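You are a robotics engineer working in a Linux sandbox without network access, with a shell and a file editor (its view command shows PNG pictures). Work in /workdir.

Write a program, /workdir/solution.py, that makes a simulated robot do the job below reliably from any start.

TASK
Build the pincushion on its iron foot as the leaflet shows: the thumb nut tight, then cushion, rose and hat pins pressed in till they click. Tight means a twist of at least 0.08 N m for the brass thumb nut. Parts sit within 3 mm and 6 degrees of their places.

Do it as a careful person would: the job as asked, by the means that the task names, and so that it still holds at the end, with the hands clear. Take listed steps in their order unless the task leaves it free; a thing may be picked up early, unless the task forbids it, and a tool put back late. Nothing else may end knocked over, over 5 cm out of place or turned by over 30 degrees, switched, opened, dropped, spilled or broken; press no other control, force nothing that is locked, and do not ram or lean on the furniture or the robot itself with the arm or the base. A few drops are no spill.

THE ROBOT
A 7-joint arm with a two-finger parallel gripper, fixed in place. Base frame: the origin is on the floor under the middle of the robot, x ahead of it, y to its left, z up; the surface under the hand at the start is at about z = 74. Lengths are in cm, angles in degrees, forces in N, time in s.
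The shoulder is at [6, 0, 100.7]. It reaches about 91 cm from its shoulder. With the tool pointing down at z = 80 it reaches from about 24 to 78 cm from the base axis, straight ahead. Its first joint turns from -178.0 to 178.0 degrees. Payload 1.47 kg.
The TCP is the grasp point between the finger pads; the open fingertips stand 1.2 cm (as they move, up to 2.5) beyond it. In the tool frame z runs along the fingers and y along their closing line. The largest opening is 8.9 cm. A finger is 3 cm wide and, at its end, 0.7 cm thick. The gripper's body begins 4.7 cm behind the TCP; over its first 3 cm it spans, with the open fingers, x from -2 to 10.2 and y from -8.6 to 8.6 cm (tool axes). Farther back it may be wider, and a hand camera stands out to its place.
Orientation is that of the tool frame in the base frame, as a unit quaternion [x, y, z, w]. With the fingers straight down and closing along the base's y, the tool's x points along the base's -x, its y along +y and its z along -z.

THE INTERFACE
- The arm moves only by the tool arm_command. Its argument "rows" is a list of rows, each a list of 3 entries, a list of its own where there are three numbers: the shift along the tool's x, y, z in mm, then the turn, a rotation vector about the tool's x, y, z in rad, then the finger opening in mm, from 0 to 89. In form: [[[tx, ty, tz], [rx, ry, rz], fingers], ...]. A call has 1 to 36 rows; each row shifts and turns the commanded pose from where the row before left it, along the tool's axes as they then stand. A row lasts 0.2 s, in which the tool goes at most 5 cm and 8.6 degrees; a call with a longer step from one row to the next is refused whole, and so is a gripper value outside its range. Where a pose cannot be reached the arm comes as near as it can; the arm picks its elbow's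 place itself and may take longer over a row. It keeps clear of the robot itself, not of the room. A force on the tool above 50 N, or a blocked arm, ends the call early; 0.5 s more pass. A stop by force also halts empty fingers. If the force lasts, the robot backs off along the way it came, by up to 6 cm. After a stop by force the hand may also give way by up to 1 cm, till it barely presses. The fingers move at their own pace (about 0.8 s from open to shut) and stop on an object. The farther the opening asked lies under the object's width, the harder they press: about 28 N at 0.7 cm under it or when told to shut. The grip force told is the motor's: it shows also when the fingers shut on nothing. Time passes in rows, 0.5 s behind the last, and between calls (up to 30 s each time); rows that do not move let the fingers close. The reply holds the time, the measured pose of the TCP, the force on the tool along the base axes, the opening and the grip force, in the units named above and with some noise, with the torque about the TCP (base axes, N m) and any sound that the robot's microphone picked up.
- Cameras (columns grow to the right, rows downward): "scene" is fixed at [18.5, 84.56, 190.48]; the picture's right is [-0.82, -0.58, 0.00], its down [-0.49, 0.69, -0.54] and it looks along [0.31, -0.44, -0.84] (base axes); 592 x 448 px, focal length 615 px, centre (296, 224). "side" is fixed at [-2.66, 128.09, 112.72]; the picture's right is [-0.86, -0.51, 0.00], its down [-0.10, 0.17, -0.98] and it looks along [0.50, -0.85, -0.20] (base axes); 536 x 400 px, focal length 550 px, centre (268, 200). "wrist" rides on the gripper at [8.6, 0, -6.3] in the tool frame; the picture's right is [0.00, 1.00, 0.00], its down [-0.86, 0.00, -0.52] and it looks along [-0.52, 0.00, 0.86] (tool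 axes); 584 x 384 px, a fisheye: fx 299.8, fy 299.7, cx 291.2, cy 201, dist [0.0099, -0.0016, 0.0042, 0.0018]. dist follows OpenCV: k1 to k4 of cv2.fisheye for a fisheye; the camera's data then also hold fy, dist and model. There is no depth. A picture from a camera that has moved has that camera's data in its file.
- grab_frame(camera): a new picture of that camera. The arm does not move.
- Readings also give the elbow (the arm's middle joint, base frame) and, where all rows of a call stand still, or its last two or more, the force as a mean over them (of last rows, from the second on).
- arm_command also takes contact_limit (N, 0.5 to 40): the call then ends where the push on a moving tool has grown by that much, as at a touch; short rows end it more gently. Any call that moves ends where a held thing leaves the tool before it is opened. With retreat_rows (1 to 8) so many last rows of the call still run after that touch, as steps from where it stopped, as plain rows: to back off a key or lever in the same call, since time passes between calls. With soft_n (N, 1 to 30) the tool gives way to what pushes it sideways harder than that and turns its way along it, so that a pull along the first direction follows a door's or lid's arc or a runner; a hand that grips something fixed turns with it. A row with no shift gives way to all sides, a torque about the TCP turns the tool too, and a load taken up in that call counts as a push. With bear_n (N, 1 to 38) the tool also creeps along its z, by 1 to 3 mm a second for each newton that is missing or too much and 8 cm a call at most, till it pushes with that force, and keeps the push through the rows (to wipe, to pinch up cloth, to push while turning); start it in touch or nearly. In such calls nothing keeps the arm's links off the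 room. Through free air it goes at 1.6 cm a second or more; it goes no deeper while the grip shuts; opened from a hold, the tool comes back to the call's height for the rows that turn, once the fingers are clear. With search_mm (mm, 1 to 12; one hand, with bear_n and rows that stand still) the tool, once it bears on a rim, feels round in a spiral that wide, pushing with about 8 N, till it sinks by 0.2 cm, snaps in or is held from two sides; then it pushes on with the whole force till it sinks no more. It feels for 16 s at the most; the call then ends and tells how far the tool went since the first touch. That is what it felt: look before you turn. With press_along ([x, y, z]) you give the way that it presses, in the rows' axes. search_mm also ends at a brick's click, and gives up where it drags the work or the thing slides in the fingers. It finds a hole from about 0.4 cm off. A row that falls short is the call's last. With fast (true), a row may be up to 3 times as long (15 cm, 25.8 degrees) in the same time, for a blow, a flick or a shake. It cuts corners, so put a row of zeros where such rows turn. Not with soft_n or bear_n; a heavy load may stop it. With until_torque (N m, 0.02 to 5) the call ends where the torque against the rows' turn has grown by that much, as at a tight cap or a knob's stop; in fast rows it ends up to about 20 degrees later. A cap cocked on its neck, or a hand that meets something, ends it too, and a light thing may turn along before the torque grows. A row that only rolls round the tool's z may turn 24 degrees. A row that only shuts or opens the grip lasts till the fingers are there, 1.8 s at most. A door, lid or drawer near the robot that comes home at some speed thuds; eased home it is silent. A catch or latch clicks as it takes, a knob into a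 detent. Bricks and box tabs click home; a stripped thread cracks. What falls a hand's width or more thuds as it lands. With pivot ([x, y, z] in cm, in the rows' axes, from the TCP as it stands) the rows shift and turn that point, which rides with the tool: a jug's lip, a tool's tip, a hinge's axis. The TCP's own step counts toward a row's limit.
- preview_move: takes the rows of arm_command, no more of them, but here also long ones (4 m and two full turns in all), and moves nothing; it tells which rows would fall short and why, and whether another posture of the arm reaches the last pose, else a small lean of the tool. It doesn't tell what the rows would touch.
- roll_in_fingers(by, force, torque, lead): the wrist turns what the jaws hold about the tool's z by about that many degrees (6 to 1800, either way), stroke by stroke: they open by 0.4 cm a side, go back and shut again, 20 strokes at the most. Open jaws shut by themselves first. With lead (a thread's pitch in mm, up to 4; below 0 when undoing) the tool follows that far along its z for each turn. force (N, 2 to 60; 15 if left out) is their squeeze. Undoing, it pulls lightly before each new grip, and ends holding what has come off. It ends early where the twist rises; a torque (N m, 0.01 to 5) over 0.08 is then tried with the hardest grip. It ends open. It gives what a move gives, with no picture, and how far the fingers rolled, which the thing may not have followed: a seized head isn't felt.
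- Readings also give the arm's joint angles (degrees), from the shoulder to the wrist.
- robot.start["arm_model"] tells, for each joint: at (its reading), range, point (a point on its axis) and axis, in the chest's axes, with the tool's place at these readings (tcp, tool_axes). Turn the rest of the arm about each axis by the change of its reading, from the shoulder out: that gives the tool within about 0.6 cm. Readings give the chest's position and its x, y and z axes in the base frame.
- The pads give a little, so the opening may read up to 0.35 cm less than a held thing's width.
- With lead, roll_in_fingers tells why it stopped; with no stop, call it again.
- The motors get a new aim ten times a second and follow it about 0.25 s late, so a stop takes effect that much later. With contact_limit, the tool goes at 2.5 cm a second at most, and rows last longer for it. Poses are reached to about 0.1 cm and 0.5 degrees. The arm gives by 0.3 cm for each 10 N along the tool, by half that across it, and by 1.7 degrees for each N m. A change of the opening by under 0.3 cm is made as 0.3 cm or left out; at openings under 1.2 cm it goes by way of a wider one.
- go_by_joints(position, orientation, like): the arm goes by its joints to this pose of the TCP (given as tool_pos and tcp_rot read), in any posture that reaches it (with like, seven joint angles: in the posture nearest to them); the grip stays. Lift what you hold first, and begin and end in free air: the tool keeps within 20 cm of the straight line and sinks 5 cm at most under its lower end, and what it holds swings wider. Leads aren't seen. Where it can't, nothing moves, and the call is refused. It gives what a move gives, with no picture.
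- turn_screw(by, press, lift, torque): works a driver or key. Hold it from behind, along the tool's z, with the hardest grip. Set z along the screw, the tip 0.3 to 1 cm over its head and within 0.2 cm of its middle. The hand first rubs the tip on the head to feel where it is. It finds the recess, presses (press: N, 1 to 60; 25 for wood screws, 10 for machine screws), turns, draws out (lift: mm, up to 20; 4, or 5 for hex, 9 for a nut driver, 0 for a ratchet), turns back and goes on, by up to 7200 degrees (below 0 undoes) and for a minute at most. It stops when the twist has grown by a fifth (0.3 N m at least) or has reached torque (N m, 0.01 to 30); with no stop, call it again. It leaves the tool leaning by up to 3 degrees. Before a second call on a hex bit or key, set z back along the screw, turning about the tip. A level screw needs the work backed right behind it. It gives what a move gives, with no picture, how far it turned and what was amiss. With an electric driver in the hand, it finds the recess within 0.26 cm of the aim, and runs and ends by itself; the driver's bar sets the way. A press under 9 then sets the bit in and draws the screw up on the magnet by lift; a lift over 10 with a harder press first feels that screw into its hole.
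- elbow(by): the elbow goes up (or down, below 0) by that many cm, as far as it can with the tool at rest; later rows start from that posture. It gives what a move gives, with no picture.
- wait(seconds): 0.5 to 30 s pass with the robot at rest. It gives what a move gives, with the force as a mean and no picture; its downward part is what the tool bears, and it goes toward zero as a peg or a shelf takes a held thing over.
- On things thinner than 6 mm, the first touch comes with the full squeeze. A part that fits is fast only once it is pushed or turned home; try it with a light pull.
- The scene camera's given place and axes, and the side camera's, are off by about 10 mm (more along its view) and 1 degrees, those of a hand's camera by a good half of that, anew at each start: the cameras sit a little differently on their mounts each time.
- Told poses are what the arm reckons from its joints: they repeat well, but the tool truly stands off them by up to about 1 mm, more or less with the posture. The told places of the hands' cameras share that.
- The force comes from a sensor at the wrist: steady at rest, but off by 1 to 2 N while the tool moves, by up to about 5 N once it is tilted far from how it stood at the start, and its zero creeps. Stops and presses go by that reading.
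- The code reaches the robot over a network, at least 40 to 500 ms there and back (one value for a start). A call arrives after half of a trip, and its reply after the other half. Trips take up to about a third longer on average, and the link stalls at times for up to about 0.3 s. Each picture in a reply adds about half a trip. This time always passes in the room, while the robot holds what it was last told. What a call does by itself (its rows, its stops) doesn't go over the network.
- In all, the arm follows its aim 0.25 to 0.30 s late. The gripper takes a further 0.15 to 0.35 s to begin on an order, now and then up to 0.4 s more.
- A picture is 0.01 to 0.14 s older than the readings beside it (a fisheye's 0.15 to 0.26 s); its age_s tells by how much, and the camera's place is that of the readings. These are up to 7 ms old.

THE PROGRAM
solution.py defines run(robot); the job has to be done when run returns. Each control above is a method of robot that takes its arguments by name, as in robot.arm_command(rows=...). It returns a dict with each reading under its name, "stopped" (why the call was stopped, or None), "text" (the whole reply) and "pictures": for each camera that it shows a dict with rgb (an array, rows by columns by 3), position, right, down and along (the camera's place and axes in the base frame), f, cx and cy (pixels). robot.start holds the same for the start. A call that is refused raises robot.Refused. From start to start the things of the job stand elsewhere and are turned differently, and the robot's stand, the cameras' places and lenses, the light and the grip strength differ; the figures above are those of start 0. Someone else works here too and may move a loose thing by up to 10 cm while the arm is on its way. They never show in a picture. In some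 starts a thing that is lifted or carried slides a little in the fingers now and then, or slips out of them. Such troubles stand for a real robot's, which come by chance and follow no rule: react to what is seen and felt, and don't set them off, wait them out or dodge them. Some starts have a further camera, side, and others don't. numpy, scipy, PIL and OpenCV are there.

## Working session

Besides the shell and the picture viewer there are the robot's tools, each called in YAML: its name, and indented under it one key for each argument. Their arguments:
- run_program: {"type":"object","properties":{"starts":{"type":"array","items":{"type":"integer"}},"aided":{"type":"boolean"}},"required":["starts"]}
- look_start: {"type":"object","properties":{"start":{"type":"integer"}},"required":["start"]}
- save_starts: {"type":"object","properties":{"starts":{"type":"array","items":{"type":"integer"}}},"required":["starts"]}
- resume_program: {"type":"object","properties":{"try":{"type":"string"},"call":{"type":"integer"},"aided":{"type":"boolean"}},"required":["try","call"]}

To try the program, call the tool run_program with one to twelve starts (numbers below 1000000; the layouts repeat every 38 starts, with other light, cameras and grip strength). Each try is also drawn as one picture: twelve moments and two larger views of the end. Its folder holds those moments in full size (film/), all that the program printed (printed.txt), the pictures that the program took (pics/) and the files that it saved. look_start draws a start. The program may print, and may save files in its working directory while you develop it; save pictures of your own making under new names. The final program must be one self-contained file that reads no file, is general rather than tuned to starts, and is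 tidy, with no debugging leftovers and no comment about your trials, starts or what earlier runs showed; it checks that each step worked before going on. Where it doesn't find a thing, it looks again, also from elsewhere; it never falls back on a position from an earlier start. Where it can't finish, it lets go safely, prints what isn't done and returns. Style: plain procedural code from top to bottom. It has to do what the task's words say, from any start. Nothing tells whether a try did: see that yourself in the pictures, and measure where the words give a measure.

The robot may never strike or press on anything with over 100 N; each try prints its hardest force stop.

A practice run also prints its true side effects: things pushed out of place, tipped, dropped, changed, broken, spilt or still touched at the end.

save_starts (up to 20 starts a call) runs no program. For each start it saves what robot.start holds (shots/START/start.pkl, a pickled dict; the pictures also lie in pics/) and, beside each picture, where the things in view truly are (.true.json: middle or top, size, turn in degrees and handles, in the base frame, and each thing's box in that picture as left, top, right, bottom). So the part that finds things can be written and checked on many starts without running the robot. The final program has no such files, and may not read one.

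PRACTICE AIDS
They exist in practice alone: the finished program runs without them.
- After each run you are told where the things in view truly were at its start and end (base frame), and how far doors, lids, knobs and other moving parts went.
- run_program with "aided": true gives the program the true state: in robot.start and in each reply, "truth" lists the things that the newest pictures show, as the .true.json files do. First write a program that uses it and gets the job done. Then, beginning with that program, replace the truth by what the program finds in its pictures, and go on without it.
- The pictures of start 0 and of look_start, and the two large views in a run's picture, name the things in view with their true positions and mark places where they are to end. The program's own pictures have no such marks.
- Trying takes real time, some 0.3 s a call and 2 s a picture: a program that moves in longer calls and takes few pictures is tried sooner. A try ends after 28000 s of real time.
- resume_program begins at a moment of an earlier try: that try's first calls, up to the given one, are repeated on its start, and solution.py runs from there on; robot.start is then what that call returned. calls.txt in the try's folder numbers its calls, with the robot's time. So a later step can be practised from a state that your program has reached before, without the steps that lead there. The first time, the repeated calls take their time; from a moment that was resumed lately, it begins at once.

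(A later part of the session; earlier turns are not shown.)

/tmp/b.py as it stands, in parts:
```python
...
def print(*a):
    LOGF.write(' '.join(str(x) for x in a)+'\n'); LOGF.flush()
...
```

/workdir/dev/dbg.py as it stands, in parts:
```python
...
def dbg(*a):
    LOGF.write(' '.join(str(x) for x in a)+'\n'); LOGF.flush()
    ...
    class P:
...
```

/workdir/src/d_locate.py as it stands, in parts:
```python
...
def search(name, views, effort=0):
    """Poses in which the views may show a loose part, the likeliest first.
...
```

```bash
cd /workdir; python3 dev/brief.py 'runs/026_*'; grep -h -E "pinched|crack" runs/026_*/dbg.txt | cut -c1-200
```

```text
runs/026_start224 Not done: rose, hat pin 1, hat pin 2 t 1975 
  tart tin@138: pick g DROP UNSEEN SURVEY at(-6,-14,1) pick g in5 g seen
  thumb nut@234: FISH pick g in2 g seen take tight seen
  cushion@327: t23 pick g in2 g seen take seen click seen
  rose@396: t158 LEAN70 SLIP NOPICK SURVEY at(-17,-3,-0) t156 LEAN70 pick g PUT at(6,-23,1) t38 pick g DROP thud UNSEEN SURVEY at(14,-3,0) t143 NOPLAN REGROUP NOWAY FISH at(14,-3,0) t143 NOPLAN REGROUP NOWAY FISH at(14,-3,0) t143 NOPLAN FISH at(6,-22,1) t151 LEAN-70 pick g0.70 PUT at(-18,22,-0) t157 LEAN-70 pick g PUT at(-21,25,-0) t39 pick SLIP NOWAY NOLINE PUT UNSEEN SURVEY at(2,13,1) t151 LEAN-90 pick g PUT at(6,-
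runs/026_start225 The pincushion is built. t 1688 
  thumb nut@169: FISH pick g in3 g seen take tight seen
  cushion@263: pick g DROP UNSEEN SURVEY at(-0,1,15) t22 pick g in2 g seen take seen click seen
  rose@385: SLIP NOWAY FISH SURVEY at(-7,5,1) t38 NOPLAN FISH at(4,23,1) t38 pick SLIP NOWAY NOLINE NOLINE PUT UNSEEN SURVEY at(4,19,1) t158 LEAN70 NOPICK at(5,19,1) t156 LEAN-70 pick g PUT at(4,24,1) t39 pick g0.85 in9 g seen click seen
  hat pin 1@622: pick g in2 g click seen take seen
runs/026_start226 The pincushion is built. t 2179 
  green bob@98: t90 pick g in2 g seen
  tart tin@135: pick g DROP UNSEEN SURVEY at(10,-4,1) t180 LEAN-90 pick g PUT EMPTY SURVEY EMPTY SURVEY WIDE at(-16,38,-0) pick g in2 g seen
  thumb nut@352: t70 pick g DROP UNSEEN SURVEY at(1,-1,13) pick g in4 g seen take tight seen
  cushion@472: pick g DROP UNSEEN SURVEY at(0,1,15) t22 pick g in2 g seen take seen click seen
  rose@594: FISH pick g DROP thud UNSEEN SURVEY at(11,-12,1) t151 LEAN90 pick g PUT at(-18,25,-0) t158 LEAN-70 pick g0.00 PUT at(-17,25,-0) t151 LEAN70 pick g PUT at(-18,28,-0) t37 pick g in11 g seen click seen
runs/026_start227 The pincushion is built. t 2012 
  lace bobb@20: pick g in6 g seen
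  pearl col@66: EMPTY SURVEY at(-4,22,1) pick g in2 g seen
  tart tin@177: pick SLIP NOWAY NOLINE NOLINE PUT UNSEEN SURVEY at(10,-11,1) pick g in6 g seen
  thumb nut@272: pick SLIP NOWAY NOLINE PUT UNSEEN SURVEY at(11,-16,1) t64 pick g in8 g seen take tight seen
  cushion@396: t18 pick g in2 g seen take seen click seen
  rose@465: pick g0.38 DROP thud UNSEEN SURVEY at(-2,-15,1) t156 LEAN-70 pick g PUT at(6,-22,1) t38 pick SLIP NOWAY NOLINE PUT UNSEEN SURVEY at(4,-16,1) t158 LEAN90 SLIP NOPICK at(4,-17,1) err0.3 t156 LEAN-90 pick g0.00 PUT at(-19,30,0) err0.3 t86 pick g in3 g seen click seen
  hat pin 2@731: pick g DROP thud UNSEEN SURVEY at(8,4,0) t83 pick REGROUP g in2 g0.70 g0.39 g0.00 in2 g0.44 click seen
runs/026_start228 The pincushion is built. t 2012 
  green bob@101: pick g DROP thud UNSEEN SURVEY at(11,13,2) t90 pick g in3 g seen
  tart tin@195: pick g DROP thud UNSEEN SURVEY at(-14,5,0) t18 pick g0.54 in5 g seen
  thumb nut@292: FISH pick g DROP UNSEEN SURVEY at(-1,1,13) t55 pick g in5 g seen take tight seen
  rose@514: FISH pick g DROP thud UNSEEN SURVEY at(-2,12,1) t37 pick g in2 g seen click seen
  hat pin 2@693: pick g DROP thud UNSEEN SURVEY at(10,-4,1) t90 pick g in2 g click seen
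runs/026_start229 The pincushion is built. t 2149 
  pearl col@57: pick g DROP UNSEEN SURVEY at(-14,6,-0) t180 NOPLAN FISH at(-20,20,-0) t180 pick g in5 g seen
  tart tin@233: pick g DROP UNSEEN SURVEY at(11,-2,1) t180 LEAN-90 pick g PUT EMPTY SURVEY at(-22,23,-0) pick g in2 g seen
  cushion@446: pick g DROP thud UNSEEN SURVEY at(-7,0,2) t180 LEAN-70 pick g0.55 NOLINE NOLINE NOLINE NOLINE NOLINE NOLINE NOLINE NOLINE NOLINE g0.43 g0.47 PUT at(6,-22,3) t78 pick g in2 g seen take seen click seen
  rose@601: pick g DROP thud UNSEEN SURVEY at(2,-10,1) t158 LEAN-70 pick g PUT at(-19,17,-0) t154 LEAN70 pick g PUT at(5,-23,1) t38 pick g in2 g seen click seen
  hat pin 2@795: pick g DROP thud UNSEEN SURVEY at(-2,-10,0) t83 pick g in2 g click seen
runs/026_start230 Not done: green bobbin, tart tin, thumb nut, cushion, rose, hat pin 1, hat pin 2 t 1269 
  lace bobb@20: pick g DROP UNSEEN SURVEY at(-16,-2,1) t90 pick g in2 g seen
  pearl col@112: pick SLIP NOWAY NOLINE PUT UNSEEN SURVEY EMPTY SURVEY WIDE at(7,23,1) pick g in5 g0.41 seen
  green bob@272: pick g DROP UNSEEN SURVEY SURVEY WIDE SURVEY SURVEY WIDE NOTFOUND UNSEEN FAILED
runs/026_start231 The pincushion is built. t 1772 
  green bob@94: t22 pick g in5 g seen
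  tart tin@137: pick g DROP UNSEEN SURVEY at(-8,-9,1) t180 LEAN-100 pick g PUT EMPTY SURVEY at(-22,27,-0) pick g in5 g seen
  thumb nut@290: pick g DROP thud UNSEEN SURVEY at(-0,13,1) t180 LEAN100 pick g PUT at(-20,24,0) t90 pick g in5 g seen take tight seen
  cushion@440: t25 pick g in2 g seen take seen click seen
  rose@509: SLIP FISH pick g DROP UNSEEN SURVEY at(-1,-0,17) t37 pick g in16 g seen click seen
runs/026_start232 Not done: hat pin 2 t 3190 
  lace bobb@20: t22 pick g in2 g seen
  tart tin@139: pick g DROP UNSEEN SURVEY at(-6,7,1) t170 LEAN90 pick g0.70 g PUT EMPTY SURVEY at(-21,27,-0) pick g in2 g seen
  thumb nut@286: FISH pick g DROP thud UNSEEN SURVEY at(14,-1,0) t67 NOPLAN SLIP SLIP SLIP FISH SURVEY at(14,-0,0) t67 NOPLAN SLIP FISH SURVEY at(-20,24,0) t67 pick g in2 g seen take tight seen
  cushion@538: t19 pick SLIP NOWAY NOLINE PUT UNSEEN SURVEY at(7,-23,2) pick g in2 g seen take seen click seen
  rose@656: EMPTY SURVEY at(-7,9,1) t151 FISH at(-20,24,-0) t151 LEAN-90 pick g PUT at(-19,22,-0) t156 LEAN70 pick g PUT at(-20,25,-0) t39 pick SLIP NOWAY NOLINE NOLINE PUT UNSEEN SURVEY at(-21,25,-0) t38 pick g NOTIN31 g in20 g seen click seen
  hat pin 1@971: pick g DROP UNSEEN SURVEY at(-6,-20,3) pick g in3 g click seen
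  hat pin 2@1063: REGROUP NOWAY t83 REGROUP NOWAY FISH REGROUP t83 REGROUP NOWAY NOPICK REGROUP t83 REGROUP NOWAY NOPICK REGROUP t83 REGROUP NOWAY NOPICK REGROUP NOWAY t83 REGROUP NOWAY NOPICK t83 REGROUP NOWAY NOPICK REGROUP t83 REGROUP NOWAY NOPICK REGROUP t83 REGROUP NOWAY NOPICK REGROUP NOWAY t83 REGROUP NOWAY NOPICK REGROUP t83 REGROUP NOWAY NOPICK t83 REGROUP NOWAY NOPICK t83 LEAN-38 pick REGROUP SLIP NOWAY NOL
runs/026_start233 The pincushion is built. t 3784 
  lace bobb@20: t90 pick g in2 g0.00 seen
  tart tin@134: pick g DROP UNSEEN SURVEY at(-9,6,1) t180 LEAN-100 pick g PUT EMPTY SURVEY at(-20,34,-0) pick g in2 g seen
  thumb nut@279: pick g DROP UNSEEN SURVEY at(2,0,13) t26 pick g in2 g seen take tight seen
  cushion@394: pick g DROP UNSEEN SURVEY at(-10,7,2) t180 LEAN70 pick g0.87 NOLINE NOLINE NOLINE NOLINE NOLINE NOLINE NOLINE NOLINE g PUT at(6,-22,3) t87 pick g0.62 g in15 g seen take seen click seen
  rose@663: t39 FISH t39 pick g SLIP DROP UNSEEN SURVEY at(-11,-7,1) t154 LEAN-90 pick g PUT at(7,-21,1) t151 LEAN-90 pick g0.54 PUT at(7,-22,1) t158 LEAN-90 pick g PUT at(6,-20,1) t151 LEAN-70 pick g PUT at(4,-23,1) t37 pick g NOTIN31 g NOTIN31 g NOTIN31 g PUT at(5,-22,1) t39 pick SLIP NOWAY NOLINE PUT UNSEEN SURVEY at(2,-12,1) t38 pick g NOTIN31 g0.00 NOTIN31 g0.00 NOTIN21 PUT seen NOCLICK UNSEEN SURVEY at(-0,1,17)
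  hat pin 1@1417: pick g DROP thud UNSEEN SURVEY at(-6,-19,3) pick g in2 g click seen
  hat pin 2@1509: t76 FISH t90 LEAN38 pick g PUT t83 pick g0.00 DROP thud UNSEEN SURVEY at(-8,-18,0) t83 NOPLAN FISH at(4,-22,0) t83 pick g in2 g click seen
runs/026_start234 The pincushion is built. t 1528 
  pearl col@83: pick g in7 g seen
  thumb nut@210: pick g DROP UNSEEN SURVEY at(-1,-1,13) pick g in4 g seen take tight seen
  cushion@328: EMPTY SURVEY at(-8,-4,2) pick g in2 g seen take seen click seen
  rose@425: FISH pick g in2 g seen click seen
  hat pin 2@541: pick g DROP UNSEEN SURVEY at(0,-2,16) t83 pick g0.37 in2 g click seen
runs/026_start235 The pincushion is built. t 1739 
  tart tin@140: EMPTY SURVEY at(9,-7,1) pick g in2 g seen
  thumb nut@208: pick g DROP thud UNSEEN SURVEY at(1,6,1) t180 LEAN100 pick g PUT at(-20,20,0) t68 pick g in5 g seen take tight seen
  rose@426: pick g DROP UNSEEN SURVEY at(-0,-1,17) t39 pick g in2 g seen click seen
  hat pin 2@566: pick g DROP thud UNSEEN SURVEY at(0,-17,0) t83 FISH at(5,-22,1) t90 LEAN38 pick g PUT at(6,-24,0) t83 pick g in2 g click seen
      pinched 1.8476975712415573 2.48 17.1
      pinched 2.340054944640259 2.79 14.0
      pinched 1.8476975712415573 2.43 18.1
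      pinched 2.340054944640259 2.92 14.8
      pinched 2.340054944640259 2.83 14.3
      pinched 2.6900549446402593 3.2 14.1
      pinched 1.8476975712415573 2.43 18.0
      pinched 2.340054944640259 2.91 14.6
      pinched 2.2996769070170644 2.88 18.1
      pinched 2.6900549446402593 3.09 10.9
      pinched 1.8476975712415573 2.4 18.0
      pinched 1.4976975712415572 2.11 2.3
      pinched 0.7976975712415572 1.37 17.5
      pinched 2.340054944640259 2.93 14.9
      pinched 2.340054944640259 2.96 15.2
      pinched 0.6806472153003541 1.33 15.5
      pinched 0.6806472153003541 1.33 17.7
      pinched 2.6900549446402593 3.08 10.4
      pinched 0.6806472153003541 1.32 16.4
```

```bash
cd /workdir && for d in runs/026_start233 runs/026_start232 runs/025_start222; do echo == $d; n=$(grep -n "do_step.*rose" $d/dbg.txt | head -1 | cut -d: -f1); m=$(grep -n "do_step.*hat pin 1" $d/dbg.txt | head -1 | cut -d: -f1); sed -n "$n,${m}p" $d/dbg.txt | grep -E "< find|< plan_grasp|< close_on|< see_grip|< feed_in|< see_on_stack|< line_up.*\(\[" | cut -c1-215 | awk '/feed_in/{print prev3; print prev2; print prev1; print; next} /< find|plan_grasp/{pf2=pf1; pf1=$0} /close_on/{c=$0} /see_grip/{prev1=$0; prev2=pf1; prev3=pf2}' ; done
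```

```text
== runs/026_start233
  < find t2006 cpu2.6 True ([ 63.93 -15.13  76.05], [-0.01  0.65  0.76]) err [ 0.13 -0.13 -0.05] true [63.8, -15.0, 76.1] tilt 37 yaw 119.0
  < plan_grasp t2006 cpu0.9 (([0.37 0.   2.18], [ 0.17  0.   -0.98]), [ 63.93 -14.32  78.11], R(z[ 0.01 -0.51 -0.86],x[-0.01  0.86 -0.51]), 4.60, None) 
      < see_grip t2037 cpu0.3 0.06 grip ([ 0.33 -0.    2.16], [ 0.17 -0.   -0.98]) w 3.08 tilt 0.2 err [ 0.07 -0.21 -0.12] true [59.7, 7.9, 93.8] tilt 6 yaw 41.0
    < feed_in t2151 cpu0.2 False offset [-0.23  0.26 -0.33] aim [-0.21  0.19  0.  ] j7 -5.9
  < find t2006 cpu2.6 True ([ 63.93 -15.13  76.05], [-0.01  0.65  0.76]) err [ 0.13 -0.13 -0.05] true [63.8, -15.0, 76.1] tilt 37 yaw 119.0
  < plan_grasp t2006 cpu0.9 (([0.37 0.   2.18], [ 0.17  0.   -0.98]), [ 63.93 -14.32  78.11], R(z[ 0.01 -0.51 -0.86],x[-0.01  0.86 -0.51]), 4.60, None) 
      < see_grip t2155 cpu0.4 0.04 grip ([ 0.33 -0.    2.17], [ 0.17 -0.   -0.98]) w 3.04 tilt 0.3 err [ 0.03 -0.14 -0.08] true [59.7, 7.9, 93.8] tilt 6 yaw 42.0
    < feed_in t2275 cpu0.2 False offset [-0.17  0.16 -0.32] aim [-0.21  0.19  0.  ] j7 -6.6
  < find t2006 cpu2.6 True ([ 63.93 -15.13  76.05], [-0.01  0.65  0.76]) err [ 0.13 -0.13 -0.05] true [63.8, -15.0, 76.1] tilt 37 yaw 119.0
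  < plan_grasp t2006 cpu0.9 (([0.37 0.   2.18], [ 0.17  0.   -0.98]), [ 63.93 -14.32  78.11], R(z[ 0.01 -0.51 -0.86],x[-0.01  0.86 -0.51]), 4.60, None) 
      < see_grip t2278 cpu0.3 0.23 grip ([0.13 0.   2.13], [ 0.17 -0.   -0.98]) w 2.96 tilt 0.4 err [-0.09 -0.21 -0.18] true [59.7, 7.9, 93.9] tilt 3 yaw 48.0
    < feed_in t2394 cpu0.2 False offset [ 0.1   0.07 -0.26] aim [-0.21  0.19  0.  ] j7 -6.7
  < find t2554 cpu12.1 True ([61.54 -4.64 76.01], [-0.58  0.16  0.8 ]) err [ 0.14 -0.14  0.01] true [61.4, -4.5, 76.0] tilt 38 yaw 99.0
  < plan_grasp t2554 cpu0.8 (([0.95 0.   2.16], [-0.5   0.   -0.87]), [60.38 -4.31 78.04], R(z[ 0.12 -0.03 -0.99],x[ 0.96 -0.27  0.12]), 4.60, None) 
      < see_grip t2580 cpu0.4 0.21 grip ([ 0.79 -0.    2.04], [-0.5   0.   -0.87]) w 2.92 tilt 0.1 err [ 0.13 -0.15  0.03] true [59.5, 7.8, 93.9] tilt 1 yaw 120.0
    < feed_in t2694 cpu0.2 False offset [-0.06  0.27 -0.23] aim [-0.21  0.19  0.  ] j7 10.7
  < find t2554 cpu12.1 True ([61.54 -4.64 76.01], [-0.58  0.16  0.8 ]) err [ 0.14 -0.14  0.01] true [61.4, -4.5, 76.0] tilt 38 yaw 99.0
  < plan_grasp t2554 cpu0.8 (([0.95 0.   2.16], [-0.5   0.   -0.87]), [60.38 -4.31 78.04], R(z[ 0.12 -0.03 -0.99],x[ 0.96 -0.27  0.12]), 4.60, None) 
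      < see_grip t2697 cpu0.4 0.00 grip ([ 0.79 -0.    2.04], [-0.5   0.   -0.87]) w 2.64 tilt 0.4 err [-0.21  0.06 -0.32] true [60.0, 7.7, 94.0] tilt 32 yaw 143.0
    < feed_in t2812 cpu0.2 False offset [-0.19  0.   -0.24] aim [-0.21  0.19  0.  ] j7 9.4
  < find t2554 cpu12.1 True ([61.54 -4.64 76.01], [-0.58  0.16  0.8 ]) err [ 0.14 -0.14  0.01] true [61.4, -4.5, 76.0] tilt 38 yaw 99.0
  < plan_grasp t2554 cpu0.8 (([0.95 0.   2.16], [-0.5   0.   -0.87]), [60.38 -4.31 78.04], R(z[ 0.12 -0.03 -0.99],x[ 0.96 -0.27  0.12]), 4.60, None) 
      < see_grip t2815 cpu0.4 0.00 grip ([ 0.79 -0.    2.04], [-0.5   0.   -0.87]) w 2.6 tilt 0.5 err [-0.2   0.03 -0.32] true [60.0, 7.6, 94.1] tilt 33 yaw 141.0
    < feed_in t2894 cpu0.2 False offset [-0.33  0.5  -0.24] aim [-0.21  0.19  0.  ] j7 10.3
  < find t3030 cpu15.8 True ([59.69  8.55 91.71], [-0.09 -0.59  0.8 ]) err [ 0.19 -0.15  0.01] true [59.5, 8.7, 91.7] tilt 39 yaw 133.0
  < plan_grasp t3030 cpu1.1 (([0.62 0.   2.31], [ 0.17  0.   -0.98]), [59.62  8.06 94.06], R(z[ 0.06  0.45 -0.89],x[-0.13 -0.88 -0.45]), 4.60, None) 
      < see_grip t3052 cpu0.4 0.19 grip ([0.48 0.   2.35], [ 0.17  0.   -0.98]) w 3.08 tilt 0.3 err [ 0.07 -0.07 -0.12] true [59.7, 7.8, 93.7] tilt 3 yaw -135.0
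    < feed_in t3070 cpu0.0 True offset [-0.05  0.16 -0.5 ] aim [-0.21  0.19  0.  ] j7 8.0
== runs/026_start232
  < find t1991 cpu13.3 True ([43.98 38.13 74.97], [-0.13 -0.63  0.76]) err [-0.02  0.03  0.07] true [44.0, 38.1, 74.9] tilt 38 yaw -161.0
  < plan_grasp t1991 cpu0.8 (([0.98 0.   2.04], [-0.64  0.   -0.77]), [43.78 37.16 77.  ], R(z[ 0.    0.01 -1.  ],x[0.2  0.98 0.01]), 4.60, None) 
      < see_grip t2015 cpu0.4 0.06 grip ([ 0.93 -0.    2.  ], [-0.64 -0.   -0.77]) w 2.88 tilt 0.4 err [ 0.09  0.14 -0.09] true [64.6, 13.0, 93.9] tilt 6 yaw -143.0
    < feed_in t2128 cpu0.2 False offset [-0.32 -0.29 -0.06] aim [-0.21  0.03  0.  ] j7 -59.0
  < find t1991 cpu13.3 True ([43.98 38.13 74.97], [-0.13 -0.63  0.76]) err [-0.02  0.03  0.07] true [44.0, 38.1, 74.9] tilt 38 yaw -161.0
  < plan_grasp t1991 cpu0.8 (([0.98 0.   2.04], [-0.64  0.   -0.77]), [43.78 37.16 77.  ], R(z[ 0.    0.01 -1.  ],x[0.2  0.98 0.01]), 4.60, None) 
      < see_grip t2131 cpu0.3 0.02 grip ([0.92 0.   2.  ], [-0.64 -0.   -0.77]) w 2.95 tilt 0.1 err [ 0.08  0.17 -0.15] true [64.6, 12.8, 93.7] tilt 7 yaw -142.0
    < feed_in t2209 cpu0.2 True offset [-0.01  0.2  -0.34] aim [-0.21  0.03  0.  ] j7 -58.9
== runs/025_start222
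  < find t1535 cpu11.7 True ([73.35 22.08 76.  ], [ 0.59 -0.19  0.78]) err [-0.05  0.08 -0.  ] true [73.4, 22.0, 76.0] tilt 39 yaw -161.0
  < plan_grasp t1535 cpu0.9 (([-0.98 -0.    2.14], [ 0.64  0.   -0.77]), [74.23 21.79 78.16], R(z[ 0.02 -0.01 -1.  ],x[ 0.95 -0.31  0.02]), 4.60, None) 
      < see_grip t1561 cpu0.3 0.02 grip ([-0.98  0.    2.14], [ 0.64  0.   -0.77]) w 2.83 tilt 0.2 err [-0.13  0.15 -0.24] true [64.2, 28.1, 93.9] tilt 6 yaw 157.0
    < feed_in t1683 cpu0.2 False offset [ 0.16 -0.21 -0.22] aim [ 0.09 -0.06  0.  ] j7 100.5
  < find t1535 cpu11.7 True ([73.35 22.08 76.  ], [ 0.59 -0.19  0.78]) err [-0.05  0.08 -0.  ] true [73.4, 22.0, 76.0] tilt 39 yaw -161.0
  < plan_grasp t1535 cpu0.9 (([-0.98 -0.    2.14], [ 0.64  0.   -0.77]), [74.23 21.79 78.16], R(z[ 0.02 -0.01 -1.  ],x[ 0.95 -0.31  0.02]), 4.60, None) 
      < see_grip t1687 cpu0.3 0.06 grip ([-1.02  0.    2.1 ], [ 0.64  0.   -0.77]) w 2.88 tilt 0.2 err [-0.11  0.16 -0.26] true [64.2, 28.1, 93.9] tilt 6 yaw 156.0
    < feed_in t1802 cpu0.2 False offset [ 0.43 -0.3  -0.19] aim [ 0.09 -0.06  0.  ] j7 100.5
  < find t1535 cpu11.7 True ([73.35 22.08 76.  ], [ 0.59 -0.19  0.78]) err [-0.05  0.08 -0.  ] true [73.4, 22.0, 76.0] tilt 39 yaw -161.0
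  < plan_grasp t1535 cpu0.9 (([-0.98 -0.    2.14], [ 0.64  0.   -0.77]), [74.23 21.79 78.16], R(z[ 0.02 -0.01 -1.  ],x[ 0.95 -0.31  0.02]), 4.60, None) 
      < see_grip t1806 cpu0.3 0.02 grip ([-1.02  0.    2.1 ], [ 0.64  0.   -0.77]) w 2.88 tilt 0.2 err [-0.19  0.14 -0.25] true [64.3, 28.1, 93.9] tilt 7 yaw 156.0
    < feed_in t1826 cpu0.0 True offset [ 0.23  0.08 -0.49] aim [ 0.09 -0.06  0.  ] j7 101.1
```

```bash
cd /workdir && d=runs/026_start232; n=$(grep -n "do_step.*hat pin 2" $d/dbg.txt | head -1 | cut -d: -f1); sed -n "$n,$((n+48))p" $d/dbg.txt | cut -c1-235
```

```text
> do_step t2441 call 1063 hat pin 2
  > find t2441 call 1063 hat pin 2
      > regroup t2456 call 1070 
      < regroup t2477 cpu0.0 None 
        travel False t2477 dt20.9 [74.86  9.13 83.4 ] q [   0   61    3   46   19   78 -106] dq [ 17 -70  -6  65 -19   0 210] e [-26.4    0.65  22.53] 
      measure [269, 270, 271] [74.23 11.76 75.62] [74.18 11.71 75.57 -0.09  0.99  0.13] 0.54
    < look_closely t2477 cpu2.4 True ([74.18 11.71 75.57], [-0.09  0.99  0.13]) err [ 0.08  0.01 -0.03] true [74.1, 11.7, 75.6] tilt 83 yaw -175.0
  < find t2477 cpu2.4 True ([74.18 11.71 75.57], [-0.09  0.99  0.13]) err [ 0.08  0.01 -0.03] true [74.1, 11.7, 75.6] tilt 83 yaw -175.0
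      TESTFISH hat pin 2
  > fish_out t2477 call 1074 hat pin 2
    < pinch_pose t2477 cpu0.9 ([74.18 11.71 77.77], R(z[-0.  0. -1.],x[0.64 0.77 0.  ])) 
    > regroup t2481 call 1075 
    < regroup t2483 cpu0.0 None 
        travel False t2483 dt2.4 [74.18 11.71 81.77] q [ 10  55   0  58   0  66 -40] dq [  7 -64  -4  53  -1  11 144] e [-25.71  -1.91  24.2 ] 
  < fish_out t2483 cpu2.0 None p [ 48.47   9.8  105.97] F [-0.1, -0.4, -1.8] T [0.1, -0.03, 0.02] w 7.01 clicks 0
  > find t2483 call 1077 hat pin 2
      > regroup t2498 call 1084 
      < regroup t2520 cpu0.0 None 
      measure [272, 273, 274, 275] [74.18 11.71 75.57] [74.2  11.73 75.6  -0.1   0.99  0.12] 0.58
    < look_closely t2530 cpu2.4 True ([74.2  11.73 75.6 ], [-0.1   0.99  0.12]) err [ 0.1   0.03 -0.  ] true [74.1, 11.7, 75.6] tilt 83 yaw -175.0
  < find t2530 cpu2.4 True ([74.2  11.73 75.6 ], [-0.1   0.99  0.12]) err [ 0.1   0.03 -0.  ] true [74.1, 11.7, 75.6] tilt 83 yaw -175.0
  < plan_grasp t2530 cpu0.4 (([-2.5  -0.    2.02], [ 1.  0. -0.]), [73.98 13.96 77.9 ], R(z[-0.01  0.12 -0.99],x[-0.1   0.99  0.12]), 2.95, None) 
  > pick_up t2530 call 1091 hat pin 2
    > regroup t2534 call 1092 
    < regroup t2558 cpu0.0 None 
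        travel False t2558 dt24.1 [74.03 13.48 81.87] q [  9  55   1  58   7  66 -89] dq [ -2 -64   4  53  -6  12 191] e [-25.63  -3.72  24.1 ] 
  < pick_up t2558 cpu1.1 False 
  > find t2558 call 1096 hat pin 2
      > regroup t2573 call 1103 
      < regroup t2595 cpu0.0 None 
      measure [276, 277, 278, 279] [74.2  11.73 75.6 ] [74.19 11.73 75.57 -0.09  0.99  0.13] 0.57
    < look_closely t2605 cpu2.4 True ([74.19 11.73 75.57], [-0.09  0.99  0.13]) err [ 0.09  0.03 -0.03] true [74.1, 11.7, 75.6] tilt 83 yaw -175.0
  < find t2605 cpu2.4 True ([74.19 11.73 75.57], [-0.09  0.99  0.13]) err [ 0.09  0.03 -0.03] true [74.1, 11.7, 75.6] tilt 83 yaw -175.0
  < plan_grasp t2605 cpu0.4 (([-2.5  -0.    2.02], [ 1.  0. -0.]), [73.98 13.93 77.89], R(z[-0.01  0.13 -0.99],x[-0.09  0.99  0.13]), 2.95, None) 
  > pick_up t2605 call 1110 hat pin 2
    > regroup t2609 call 1111 
    < regroup t2633 cpu0.0 None 
        travel False t2633 dt24.2 [74.04 13.41 81.86] q [  8  55   1  58   7  66 -90] dq [  1 -64   2  52  -7  12 192] e [-25.6   -3.67  24.11] 
  < pick_up t2633 cpu1.1 False 
  > find t2633 call 1115 hat pin 2
      > regroup t2649 call 1122 
      < regroup t2670 cpu0.0 None 
      measure [280, 281, 282, 283] [74.19 11.73 75.57] [74.19 11.74 75.59 -0.1   0.99  0.12] 0.59
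    < look_closely t2680 cpu2.5 True ([74.19 11.74 75.59], [-0.1   0.99  0.12]) err [ 0.09  0.04 -0.01] true [74.1, 11.7, 75.6] tilt 83 yaw -175.0
  < find t2680 cpu2.5 True ([74.19 11.74 75.59], [-0.1   0.99  0.12]) err [ 0.09  0.04 -0.01] true [74.1, 11.7, 75.6] tilt 83 yaw -175.0
  < plan_grasp t2680 cpu0.4 (([-2.5  -0.    2.02], [ 1.  0. -0.]), [73.97 13.96 77.9 ], R(z[-0.01  0.12 -0.99],x[-0.1   0.99  0.12]), 2.95, None) 
  > pick_up t2680 call 1129 hat pin 2
    > regroup t2684 call 1130 
    < regroup t2708 cpu0.0 None 
```

```bash
cd /workdir && cat > dev/rosepokes.py <<'E'
import glob,re,sys,numpy as np
np.set_printoptions(precision=2,suppress=True,linewidth=200)
def arr(s): return np.array([float(x) for x in s.replace(',',' ').split()])
for d in sorted(x for a in sys.argv[2:] for x in glob.glob(a)):
    try: L=open(d+'/dbg.txt').read().split('\n')
    except: continue
    for i,l in enumerate(L):
        if '> feed_in' in l and l.strip().endswith('rose'):
            j=i+1; P=[]
            while '< feed_in' not in L[j]:
                m=re.search(r'< poke \S+ \S+ (\S+) p \[(.*?)\] F \[(.*?)\]',L[j])
                if m: P.append((float(m[1]),arr(m[2]),arr(m[3])))
                j+=1
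            g=[x for x in L[max(0,i-6):i] if '< see_grip' in x]
            g=re.search(r'w (\S+) tilt \S+ err \[(.*?)\] true \[(.*?)\] tilt (\d+)',g[-1]) if g else None
            ok='True' in L[j]; off=arr(re.search(r'offset \[(.*?)\]',L[j])[1]); aim=arr(re.search(r'aim \[(.*?)\]',L[j])[1])
            rim=P[-1][1]-off
            if len(P)>=int(sys.argv[1]):
                print(d[5:],ok,len(P),'w',g and g[1],'err',g and arr(g[2]),'tilt',g and g[4],'lower',P[0][0],'aim',aim[:2],'off',off)
                if int(sys.argv[1])>5: print('    ',' '.join(f"({(p-rim)[0]:.2f},{(p-rim)[1]:.2f}){s:.2f}" for s,p,F in P[1:]).replace('0.','.'))
E
python3 dev/rosepokes.py 9 'runs/02[0-6]_*'; python3 dev/rosepokes.py 0 'runs/02[0-6]_*' | awk '{print $3}' | sort -n | uniq -c | tr '\n' ';'
```

```text
021_start26 True 11 w 2.89 err [-0.25 -0.13 -0.19] tilt 1 lower 0.25 aim [0.1  0.11] off [-0.1   0.3  -0.65]
     (.07,.14).01 (.19,.02).01 (.04,.01).01 (.25,.24).01 (-.11,.14).05 (.06,.27).05 (.31,.12).03 (.16,-.04).04 (-.02,-.03).00 (-.10,.30).40
021_start73 True 25 w 2.68 err [ 0.18  0.1  -0.14] tilt 13 lower 0.19 aim [-0.33  0.06] off [-0.34  0.42 -0.52]
     (-.34,.07)-.05 (-.22,.01)-.03 (-.42,-.02)-.03 (-.24,.17).16 (-.38,.16).17 (-.53,.07).17 (-.30,-.09).19 (-.06,.06).17 (-.33,.25).18 (-.51,.15).16 (-.43,-.07).17 (-.10,-.15).16 (-.08,.22).17 (-.56,-.10).17 (-.35,-.19).17 (-.43,.32).20 (-.18,.34).19 (-.17,.11).18 (-.25,-.24).20 (-.07,.00).18 (-.62,.02).20 (-.56,.28).17 (-.43,-.24).18 (-.34,.42).33
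024_start201 True 19 w 2.76 err [-0.05  0.24 -0.45] tilt 22 lower 0.48 aim [ 0.06 -0.11] off [-0.13 -0.3  -0.81]
     (.08,-.09).00 (-.02,-.17).05 (.15,-.15)-.01 (.01,.04).02 (.20,.00).02 (.04,-.24).03 (-.10,-.14).04 (.27,-.06).03 (.18,-.29).04 (-.14,-.05).01 (.08,.13).00 (-.06,-.24).11 (.07,-.38).00 (.30,-.22).02 (-.06,.09).01 (-.21,-.16).12 (.22,.08).01 (-.13,-.30).33
024_start203 True 25 w 2.72 err [-0.15 -0.03 -0.24] tilt 21 lower 0.22 aim [0.12 0.02] off [ 0.13 -0.28 -0.55]
     (.09,.01).00 (.18,.08)-.01 (.20,-.17).01 (.01,.15)-.01 (-.03,-.12).00 (.29,.03)-.01 (-.07,-.08)-.03 (.14,.25).01 (.17,-.17).08 (.29,.20)-.02 (-.15,.03).00 (.31,-.13)-.01 (.05,-.29).05 (.16,-.05)-.02 (-.02,.08).00 (.06,.28)-.01 (.41,.07)-.02 (-.07,.20).01 (.12,.14)-.01 (.42,-.04)-.04 (-.07,-.25)-.01 (.08,-.15).02 (.21,.32)-.01 (.13,-.28).33
024_start211 True 29 w 2.92 err [-0.21 -0.17 -0.28] tilt 11 lower 0.29 aim [0.13 0.08] off [-0.25  0.21 -0.62]
     (.15,.03).01 (.13,.19).01 (.05,.07).03 (.27,.17).00 (.03,-.09).01 (.36,-.04).01 (-.08,.22).04 (.25,-.16).02 (-.08,.05).02 (.05,.28).03 (.33,.28).01 (.22,.01).04 (.44,.07).03 (.15,-.15).00 (-.07,-.13).02 (.25,.30).02 (.01,.10).04 (-.15,.09).05 (.17,.42).02 (.16,.11).03 (.07,-.22).01 (-.09,.36).29 (.47,.21).03 (.38,.05).04 (-.14,-.03).02 (.10,-.06).02 (.37,-.13).02 (-.25,.21).33
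025_start222 False 31 w 2.83 err [-0.13  0.15 -0.24] tilt 6 lower 0.21 aim [ 0.09 -0.06] off [ 0.16 -0.21 -0.22]
     (.14,-.00).30 (.06,-.13).00 (-.05,-.03).00 (.25,-.07).29 (.04,.13)-.02 (.23,-.17).02 (.23,.14).28 (-.08,-.20)-.01 (.07,-.26).00 (-.09,.15).02 (-.15,-.04)-.01 (.28,.03).29 (.23,-.32)-.02 (.14,.24)-.01 (.33,-.04).28 (-.05,-.32).01 (.19,.07).30 (.01,.09).02 (.15,-.11).02 (-.22,-.15).03 (-.18,.09).00 (.32,-.19)-.02 (-.04,-.15).00 (.00,.33)-.03 (.17,-.38).00 (.35,.15)-.02 (-.14,-.28)-.02 (.46,.03)-.02 (-.24,.02).00 (.16,-.21).01
025_start222 False 31 w 2.88 err [-0.11  0.16 -0.26] tilt 6 lower 0.22 aim [ 0.09 -0.06] off [ 0.43 -0.3  -0.19]
     (.11,-.14)-.01 (.14,.05).25 (-.05,-.04)-.03 (.25,-.07).00 (-.02,-.25)-.06 (-.00,.13)-.02 (.21,-.20)-.03 (.25,.04).28 (-.07,-.15)-.02 (.09,-.32)-.05 (.15,.18).14 (-.09,.11)-.03 (.08,-.04)-.02 (.31,-.17)-.04 (-.19,-.04)-.04 (.33,-.02).25 (-.17,-.21)-.01 (.25,-.28)-.03 (.33,.13).27 (.07,-.19)-.03 (.02,.25)-.02 (-.07,-.34)-.06 (.01,-.03)-.02 (-.15,.06)-.04 (.44,-.05)-.03 (.21,-.43)-.03 (.13,-.04)-.01 (.21,.20).27 (-.06,.27)-.02 (.43,-.30)-.03
026_start225 True 9 w 2.75 err [-0.4  -0.07 -0.69] tilt 13 lower 0.7 aim [0.09 0.07] off [-0.12  0.19 -1.2 ]
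     (.10,.03)-.01 (.06,.18).01 (-.06,.05).02 (.21,.12).00 (.11,-.11)-.02 (.21,-.02).01 (.21,.26)-.03 (-.12,.19).50
026_start226 True 11 w 3.05 err [-0.1   0.15 -0.1 ] tilt 9 lower 0.13 aim [ 0.11 -0.05] off [ 0.32  0.03 -0.56]
     (.13,-.01).03 (.06,-.14)-.01 (.25,-.06).08 (.05,.00)-.01 (.21,-.24).02 (.18,.10).01 (-.03,-.05).02 (-.00,.12).03 (.02,-.26).00 (.32,.03).43
026_start231 True 16 w 3.04 err [ 0.07 -0.12 -0.15] tilt 18 lower 0.16 aim [0.05 0.08] off [ 0.03 -0.2  -0.47]
     (.04,.05).00 (.07,.19).00 (.16,-.01).02 (-.01,.17).00 (-.06,-.06)-.01 (.21,.16)-.01 (-.12,.09)-.01 (.07,-.08).04 (.04,.26)-.01 (-.15,.26)-.02 (.37,.04).00 (.16,.32).00 (.18,-.11).06 (-.12,-.02)-.02 (.03,-.20).31
026_start232 False 31 w 2.88 err [ 0.09  0.14 -0.09] tilt 6 lower 0.06 aim [-0.21  0.03] off [-0.32 -0.29 -0.06]
     (-.21,.02)-.01 (-.16,.29).29 (-.28,.04)-.02 (-.11,-.01)-.03 (-.23,-.17)-.04 (-.30,.20).03 (-.09,.13).29 (-.32,-.08).00 (-.08,-.17).02 (-.36,.02)-.01 (-.03,.03).00 (-.40,.15).01 (-.20,.13).04 (-.44,-.06)-.01 (.04,-.06).00 (-.04,.18).30 (-.33,-.20)-.02 (-.12,-.14)-.01 (-.35,.36)-.02 (-.51,.09)-.01 (-.18,-.25)-.01 (.14,.01)-.03 (-.04,.33).28 (-.42,-.19).00 (-.44,.32).01 (.03,-.22)-.01 (-.25,-.13)-.01 (.11,.15).00 (-.18,.17).26 (-.32,-.29).00
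026_start232 True 20 w 2.95 err [ 0.08  0.17 -0.15] tilt 7 lower 0.03 aim [-0.21  0.03] off [-0.01  0.2  -0.34]
     (-.17,-.01).03 (-.31,.11)-.02 (-.13,.15).30 (-.28,-.02).01 (-.03,.01).03 (-.18,-.11).00 (-.24,.21).04 (-.39,.02).01 (-.32,-.12).01 (-.06,-.17).01 (-.39,.20).02 (.00,.10).03 (-.13,.15).30 (-.18,-.29).03 (-.45,-.09).03 (-.11,.38).02 (.07,-.05).01 (-.47,.11).01 (-.01,.20).31
026_start233 False 31 w 3.08 err [ 0.07 -0.21 -0.12] tilt 6 lower 0.16 aim [-0.21  0.19] off [-0.23  0.26 -0.33]
     (-.18,.14).00 (-.24,.20).20 (-.11,.37)-.03 (-.34,.09).19 (-.05,.15).00 (-.23,.05)-.02 (-.24,.25).17 (-.37,.24).18 (-.04,-.00).00 (-.32,.42).00 (.02,.27)-.01 (-.29,-.03)-.01 (-.42,.12)-.03 (-.15,.25).08 (-.15,.40).00 (-.17,-.03).00 (.10,.10)-.01 (-.41,.30)-.01 (-.39,-.02)-.01 (.08,.37)-.01 (-.49,.26)-.04 (-.12,.06).00 (-.20,.47)-.01 (-.08,-.09)-.03 (-.49,.03)-.01 (-.04,.51)-.01 (-.21,-.15).01 (-.41,.44)-.02 (.14,.24)-.01 (-.23,.26).17
026_start233 False 31 w 3.04 err [ 0.03 -0.14 -0.08] tilt 6 lower 0.14 aim [-0.21  0.19] off [-0.17  0.16 -0.32]
     (-.22,.20).22 (-.11,.03).01 (-.00,.27).01 (-.27,.10).21 (-.22,.26).19 (-.38,.26).24 (-.07,.14).01 (-.17,.35).03 (-.23,-.01).03 (-.42,.11).05 (-.26,.40).02 (.02,.16).01 (-.34,.02)-.01 (-.05,.42).00 (-.36,.38).00 (.01,-.04).00 (-.17,-.15)-.01 (-.48,.27).01 (-.15,.32).13 (-.16,.49)-.01 (-.33,.20).21 (-.32,-.15).12 (-.16,-.03).09 (.15,.30).11 (-.45,.01).11 (.07,.10).12 (-.53,.08).11 (-.27,.51).08 (.06,.38).11 (-.17,.16).18
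026_start233 False 31 w 2.96 err [-0.09 -0.21 -0.18] tilt 3 lower 0.25 aim [-0.21  0.19] off [ 0.1   0.07 -0.26]
     (-.21,.21).01 (-.27,.07).07 (.03,.09).03 (-.10,.30)-.02 (-.30,.16).10 (-.32,.40).00 (-.10,.06).00 (-.39,.24)-.01 (-.14,.34).00 (.02,.27)-.01 (-.43,.07).10 (-.21,-.03).01 (-.07,.21)-.03 (-.30,.26).00 (-.32,.03).10 (-.14,.41)-.01 (-.04,-.03).01 (-.47,.18)-.02 (.01,.45)-.01 (-.47,.33).00 (-.30,-.08).00 (.16,.17).00 (-.30,.51).02 (-.15,.09)-.01 (-.15,-.13)-.01 (-.48,-.05).00 (.10,.36).00 (-.19,.56).00 (-.23,.38)-.01 (.10,.07).01
026_start233 False 31 w 2.92 err [ 0.13 -0.15  0.03] tilt 1 lower 0.02 aim [-0.21  0.19] off [-0.06  0.27 -0.23]
     (-.20,.15).23 (-.30,.34)-.05 (-.07,.24)-.03 (-.31,.19)-.03 (-.10,.06).25 (-.34,.04)-.04 (-.09,.39)-.02 (-.22,-.04).00 (.03,.17)-.01 (-.48,.22)-.04 (-.15,.24)-.03 (-.26,.47)-.03 (-.45,.12)-.03 (.11,.31)-.02 (-.42,.43)-.05 (.03,-.03)-.03 (-.17,-.08)-.03 (-.33,-.06)-.03 (-.23,.10).23 (-.38,.26)-.04 (-.21,.33)-.05 (-.08,.15).23 (.06,.38)-.03 (-.14,.55)-.03 (-.40,.02).22 (.04,.03).22 (-.47,.37).25 (.17,.11).21 (-.01,-.03).22 (-.06,.27).21
026_start233 False 31 w 2.64 err [-0.21  0.06 -0.32] tilt 32 lower 0.24 aim [-0.21  0.19] off [-0.19  0.   -0.24]
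     (-.18,.16)-.01 (-.26,.33).00 (-.33,.19).02 (-.13,.21)-.01 (-.28,.07).00 (-.03,.05).00 (-.10,.34).00 (-.07,-.06).00 (-.08,.17).01 (-.36,.34)-.01 (-.48,.08).01 (-.24,-.11).02 (.02,.30)-.01 (-.21,.42).00 (-.15,.06).02 (-.40,.22).03 (-.40,-.05).00 (.08,.13)-.02 (-.02,.47).01 (-.31,.50).01 (-.21,.25).00 (-.47,.32).02 (-.36,.09).00 (.05,.02).02 (-.58,.15).01 (.11,.27).00 (-.13,.49).01 (-.44,.45).02 (-.17,-.14).00 (-.19,.00).00
026_start233 False 21 w 2.6 err [-0.2   0.03 -0.32] tilt 33 lower 0.23 aim [-0.21  0.19] off [-0.33  0.5  -0.24]
     (-.16,.21).01 (-.36,.14).02 (-.17,.09).03 (-.27,.24).01 (-.15,.35).03 (-.05,.14).01 (-.25,.06).01 (.01,.25).02 (-.42,.35).02 (-.24,.39).02 (-.13,-.03)-.02 (-.41,.04).03 (-.48,.13).00 (.05,.03).03 (-.02,.39).01 (-.24,-.07).01 (-.34,.23).01 (-.15,.48).01 (.16,.15).01 (-.33,.50).01
     12 2;      8 3;      6 4;      6 5;      2 6;      2 7;      1 9;      2 11;      1 16;      1 19;      1 20;      1 21;      2 25;      1 29;      8 31;
```

```bash
cd /workdir && sed -e "s/l.strip().endswith('rose')/not l.strip().endswith('rose')/" -e "s/print(d\[5:\],ok/print(d[5:],l.split(None,5)[5],ok/" dev/rosepokes.py > dev/pokes.py && python3 dev/pokes.py 10 'runs/02[0-6]_*'; python3 dev/pokes.py 0 'runs/02[0-6]_*' | wc -l; d=runs/026_start224;  python3 dev/brief.py $d | head -0; grep -E "< find|< plan_grasp|TESTDROP|left the tool|< see_grip|< let_go" $d/dbg.txt | sed -n '/rose/,$p' | tail -32 | cut -c1-200
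```

```text
020_start8 thumb nut True 16 w 2.45 err [ 0.08  0.13 -0.01] tilt 0 lower -0.01 aim [-0.12 -0.1 ] off [-0.08 -0.11 -0.48]
     (-.17,-.12).15 (-.19,.00).07 (-.35,-.19).00 (-.04,-.08).13 (-.10,-.13).17 (-.02,-.05).12 (-.05,-.16).19 (-.10,-.18).19 (-.02,-.15).13 (-.08,-.02).10 (-.16,-.18).11 (-.09,-.21).10 (.10,-.11).02 (-.18,-.13).23 (-.08,-.11).49
021_start26 hat pin 2 True 12 w 1.33 err [-0.23 -0.14 -0.15] tilt 0 lower 0.22 aim [0.07 0.16] off [ 0.02  0.13 -0.7 ]
     (.18,.20).02 (.17,.36).02 (.28,.30).00 (.06,.22).02 (.24,.19).03 (.11,.07).18 (.10,.30).02 (.39,.18).02 (.30,.04).04 (.31,.39).00 (.02,.13).48
024_start206 thumb nut True 10 w 2.4 err [-0.1  -0.02 -0.1 ] tilt 1 lower 0.03 aim [0.03 0.14] off [ 0.03  0.19 -0.51]
     (.02,.12).14 (.19,-.01).00 (-.12,-.01).00 (.09,.23).14 (-.01,.23).29 (-.04,.24).24 (-.03,.21).16 (-.01,.30).14 (.03,.19).48
025_start213 thumb nut True 10 w 2.4 err [-0.   -0.04 -0.05] tilt 1 lower -0.04 aim [-0.13 -0.14] off [-0.12 -0.14 -0.35]
     (-.12,-.18).19 (-.15,-.17).12 (-.02,-.03)-.03 (-.17,-.21).10 (-.08,-.26).14 (-.16,-.22).13 (-.21,-.34).00 (-.01,-.17).20 (-.12,-.14).39
025_start217 thumb nut False 31 w 2.39 err [ 0.07  0.04 -0.1 ] tilt 3 lower 0.12 aim [-0.28  0.01] off [-0.36  0.07  0.09]
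     (-.31,-.02).03 (-.12,-.02).17 (-.20,-.13).08 (-.08,.16).05 (-.24,.07)-.09 (-.10,-.01).00 (-.29,-.28)-.17 (-.48,.10)-.19 (-.10,-.21)-.14 (-.22,.26)-.21 (-.45,-.11)-.17 (-.01,.06)-.05 (-.39,.26)-.20 (.03,-.12)-.15 (-.61,-.03)-.20 (-.47,-.27)-.17 (-.01,.21)-.13 (-.54,.28)-.23 (-.14,-.39)-.15 (-.24,.45)-.20 (.13,.01)-.15 (-.61,-.20)-.17 (-.30,-.16)-.16 (-.60,.12)-.21 (.04,-.25)-.14 (-.07,.34)-.21 (-.35,-.44)-.15 (-.45,.40)-.21 (.22,.21)-.19 (-.36,.07)-.21
025_start219 hat pin 1 True 12 w 1.32 err [-0.14 -0.07 -0.2 ] tilt 0 lower 0.3 aim [-0.23  0.17] off [-0.27  0.21 -0.72]
     (-.10,.09).01 (-.22,-.06)-.01 (-.19,.13)-.01 (-.06,.03).01 (-.04,.18).00 (-.36,.07).17 (-.04,-.04).00 (.07,.08).00 (-.19,.24)-.02 (-.13,-.14)-.01 (-.27,.21).42
025_start222 hat pin 2 True 11 w 1.32 err [-0.07 -0.03  0.06] tilt 0 lower 0.06 aim [ 0.09 -0.08] off [ 0.09 -0.14 -0.46]
     (.12,.03).00 (.07,.12)-.01 (.28,.18)-.02 (-.06,.01).01 (.27,.00)-.02 (.14,-.07)-.01 (.18,.25).01 (-.03,.12).01 (-.01,.29)-.03 (.09,-.14).40
026_start233 cushion True 15 w 5.71 err [0.01 0.01 0.28] tilt 8 lower -0.54 aim [-0.21  0.19] off [-0.26  0.25 -0.21]
     (-.13,.10).13 (-.03,-.05).04 (-.19,-.06).06 (.02,.10).01 (-.26,.11).27 (-.14,.19).14 (.14,-.01)-.01 (-.07,-.15).04 (-.02,.19).04 (-.30,-.01).15 (.06,-.15).02 (-.21,-.19).04 (.17,.12).02 (-.26,.25).75
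382
  < plan_grasp t1351 cpu1.0 None 
  < find t1402 cpu1.3 True ([73.28 14.36 75.  ], [-0.48  0.06 -0.88]) err [ 0.08 -0.14 -0.1 ] true [73.2, 14.5, 75.1] tilt 143 yaw -113.0
  < plan_grasp t1402 cpu1.0 None 
  < find t1453 cpu1.4 True ([73.22 14.31 75.08], [-0.57  0.07 -0.82]) err [ 0.02 -0.19 -0.02] true [73.2, 14.5, 75.1] tilt 143 yaw -113.0
  < plan_grasp t1453 cpu1.1 None 
    < let_go t1505 cpu0.0 None p [63.96 -4.65 84.62] F [-0.5, 0.1, -0.1] T [0.0, -0.07, -0.02] w 3.69 clicks 0
  < find t1529 cpu1.5 True ([65.17 -4.57 75.99], [ 0.35 -0.19 -0.92]) err [-0.03 -0.17 -0.11] true [65.2, -4.4, 76.1] tilt 151 yaw 70.0
  < plan_grasp t1529 cpu0.8 (([0.95 0.   1.86], [0.77 0.   0.64]), [65.15 -4.57 78.08], R(z[-0.39  0.21 -0.89],x[ 0.79 -0.43 -0.45]), 4.60, -70) 
      < see_grip t1555 cpu0.3 0.70 grip ([0.34 0.   2.21], [0.77 0.   0.64]) w 2.76 tilt 70.0 err [ 0.3  -0.38 -0.57] true [39.4, 42.2, 79.5] tilt 66 yaw 25.0
    < let_go t1565 cpu0.0 None p [36.74 46.54 81.62] F [-1.0, -0.4, -0.5] T [0.0, -0.09, 0.14] w 3.69 clicks 0
  < find t1587 cpu2.1 True ([41.31 40.11 74.9 ], [ 0.16  0.37 -0.91]) err [ 0.11  0.01 -0.1 ] true [41.2, 40.1, 75.0] tilt 157 yaw 56.0
  < plan_grasp t1587 cpu0.8 (([0.95 0.   1.86], [0.77 0.   0.64]), [41.3  40.08 76.99], R(z[-0.17 -0.41 -0.9 ],x[ 0.35  0.83 -0.44]), 4.60, -70) 
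      < see_grip t1612 cpu0.3 0.19 grip ([ 0.78 -0.    1.93], [0.77 0.   0.64]) w 3.13 tilt 69.7 err [ 0.14 -0.11  0.06] true [39.5, 41.9, 79.4] tilt 72 yaw 153.0
    < let_go t1622 cpu0.0 None p [36.79 46.55 81.7 ] F [-1.0, -0.3, -0.5] T [-0.01, -0.12, 0.13] w 4.09 clicks 0
  < find t1641 cpu2.1 True ([38.76 42.42 74.89], [ 0.23 -0.59  0.78]) err [ 0.16 -0.08 -0.01] true [38.6, 42.5, 74.9] tilt 39 yaw 169.0
  < plan_grasp t1641 cpu0.8 (([0.62 0.   2.18], [ 0.17  0.   -0.98]), [38.95 41.93 77.09], R(z[-0.17  0.45 -0.87],x[ 0.31 -0.82 -0.49]), 4.60, None) 
      ! arm_command {} [55.21, 21.59, 95.37] F [-0.5, -0.2, -0.1] T [0.04, -0.07, -0.03] stopped in row 16: the held thing left the tool; the commanded pose is thud 
        travel False t1672 dt3.8 [58.65 17.47 95.72] q [ 19  10   0 110  -1  51   4] dq [-2 -2  5  3  8  0 12] e [-3.44  4.12 -0.35] stopped in row 16: the held thing left the tool; the commanded pose
      < let_go t1676 cpu0.0 None p [ 54.85  21.03 101.56] F [-0.4, -0.3, 0.7] T [0.05, -0.03, 0.0] w 2.88 clicks 0
  < find t1771 cpu12.1 True ([61.38 30.7  76.  ], [-0.39 -0.12 -0.91]) err [ 0.08 -0.1  -0.1 ] true [61.3, 30.8, 76.1] tilt 151 yaw -69.0
  < plan_grasp t1771 cpu0.8 (([0.3  0.   1.81], [0.5  0.   0.87]), [61.48 30.73 77.83], R(z[ 0.1   0.03 -0.99],x[-0.95 -0.29 -0.11]), 4.60, -90) 
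      < see_grip t1800 cpu0.3 0.33 grip ([0.03 0.   1.98], [0.5  0.   0.87]) w 2.79 tilt 89.9 err [ 0.13  0.04 -0.34] true [65.2, -4.7, 80.1] tilt 86 yaw 153.0
    < let_go t1810 cpu0.0 None p [62.5  -9.02 82.74] F [-0.2, -0.4, -0.9] T [0.14, -0.06, -0.02] w 3.69 clicks 0
  < find t1833 cpu2.4 True ([66.07 -2.64 76.01], [ 0.1  -0.34 -0.93]) err [ 0.07 -0.24 -0.09] true [66.0, -2.4, 76.1] tilt 155 yaw 172.0
  < plan_grasp t1833 cpu0.8 (([-0.91 -0.    1.92], [-0.94  0.    0.34]), [66.31 -3.46 77.95], R(z[-0.21  0.73 -0.66],x[-0.18  0.63  0.76]), 4.60, 70) 
    ! arm_command {} [66.31, -3.4, 82.0] F [-0.5, -0.3, -0.1] T [0.05, -0.02, -0.09] stopped in row 3: the held thing left the tool; the commanded pose is   
    < let_go t1861 cpu0.0 None p [67.11 -6.05 87.55] F [-0.1, -0.2, -0.2] T [0.06, 0.02, -0.04] w 4.65 clicks 0
  < find t1940 cpu11.3 True ([64.67 -3.57 76.01], [ 0.38  0.17 -0.91]) err [-0.03 -0.17 -0.09] true [64.7, -3.4, 76.1] tilt 151 yaw 122.0
  < plan_grasp t1940 cpu0.8 (([0.95 0.   1.86], [0.77 0.   0.64]), [64.62 -3.6  78.1 ], R(z[-0.39 -0.18 -0.9 ],x[ 0.82  0.37 -0.43]), 4.60, -70) 
      ! arm_command {} [64.49, -3.34, 93.86] F [-0.7, -0.3, 0.5] T [0.08, -0.08, -0.02] stopped in row 5: the held thing left the tool; the commanded pose is  thud 
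        travel False t1963 dt1.7 [38.5  43.67 79.66] q [ 74  60  -5  66 -38  99 140] dq [ -71   -8    0  -22   31    9 -166] e [ 25.99 -47.01  14.2 ] stopped in row 5: the held thing left the tool; th
    < let_go t1967 cpu0.0 None p [64.96 -3.07 96.25] F [-0.5, 0.1, 0.0] T [0.01, -0.03, 0.0] w 2.94 clicks 0Exception ignored on flushing sys.stdout:
BrokenPipeError: [Errno 32] Broken pipe
```

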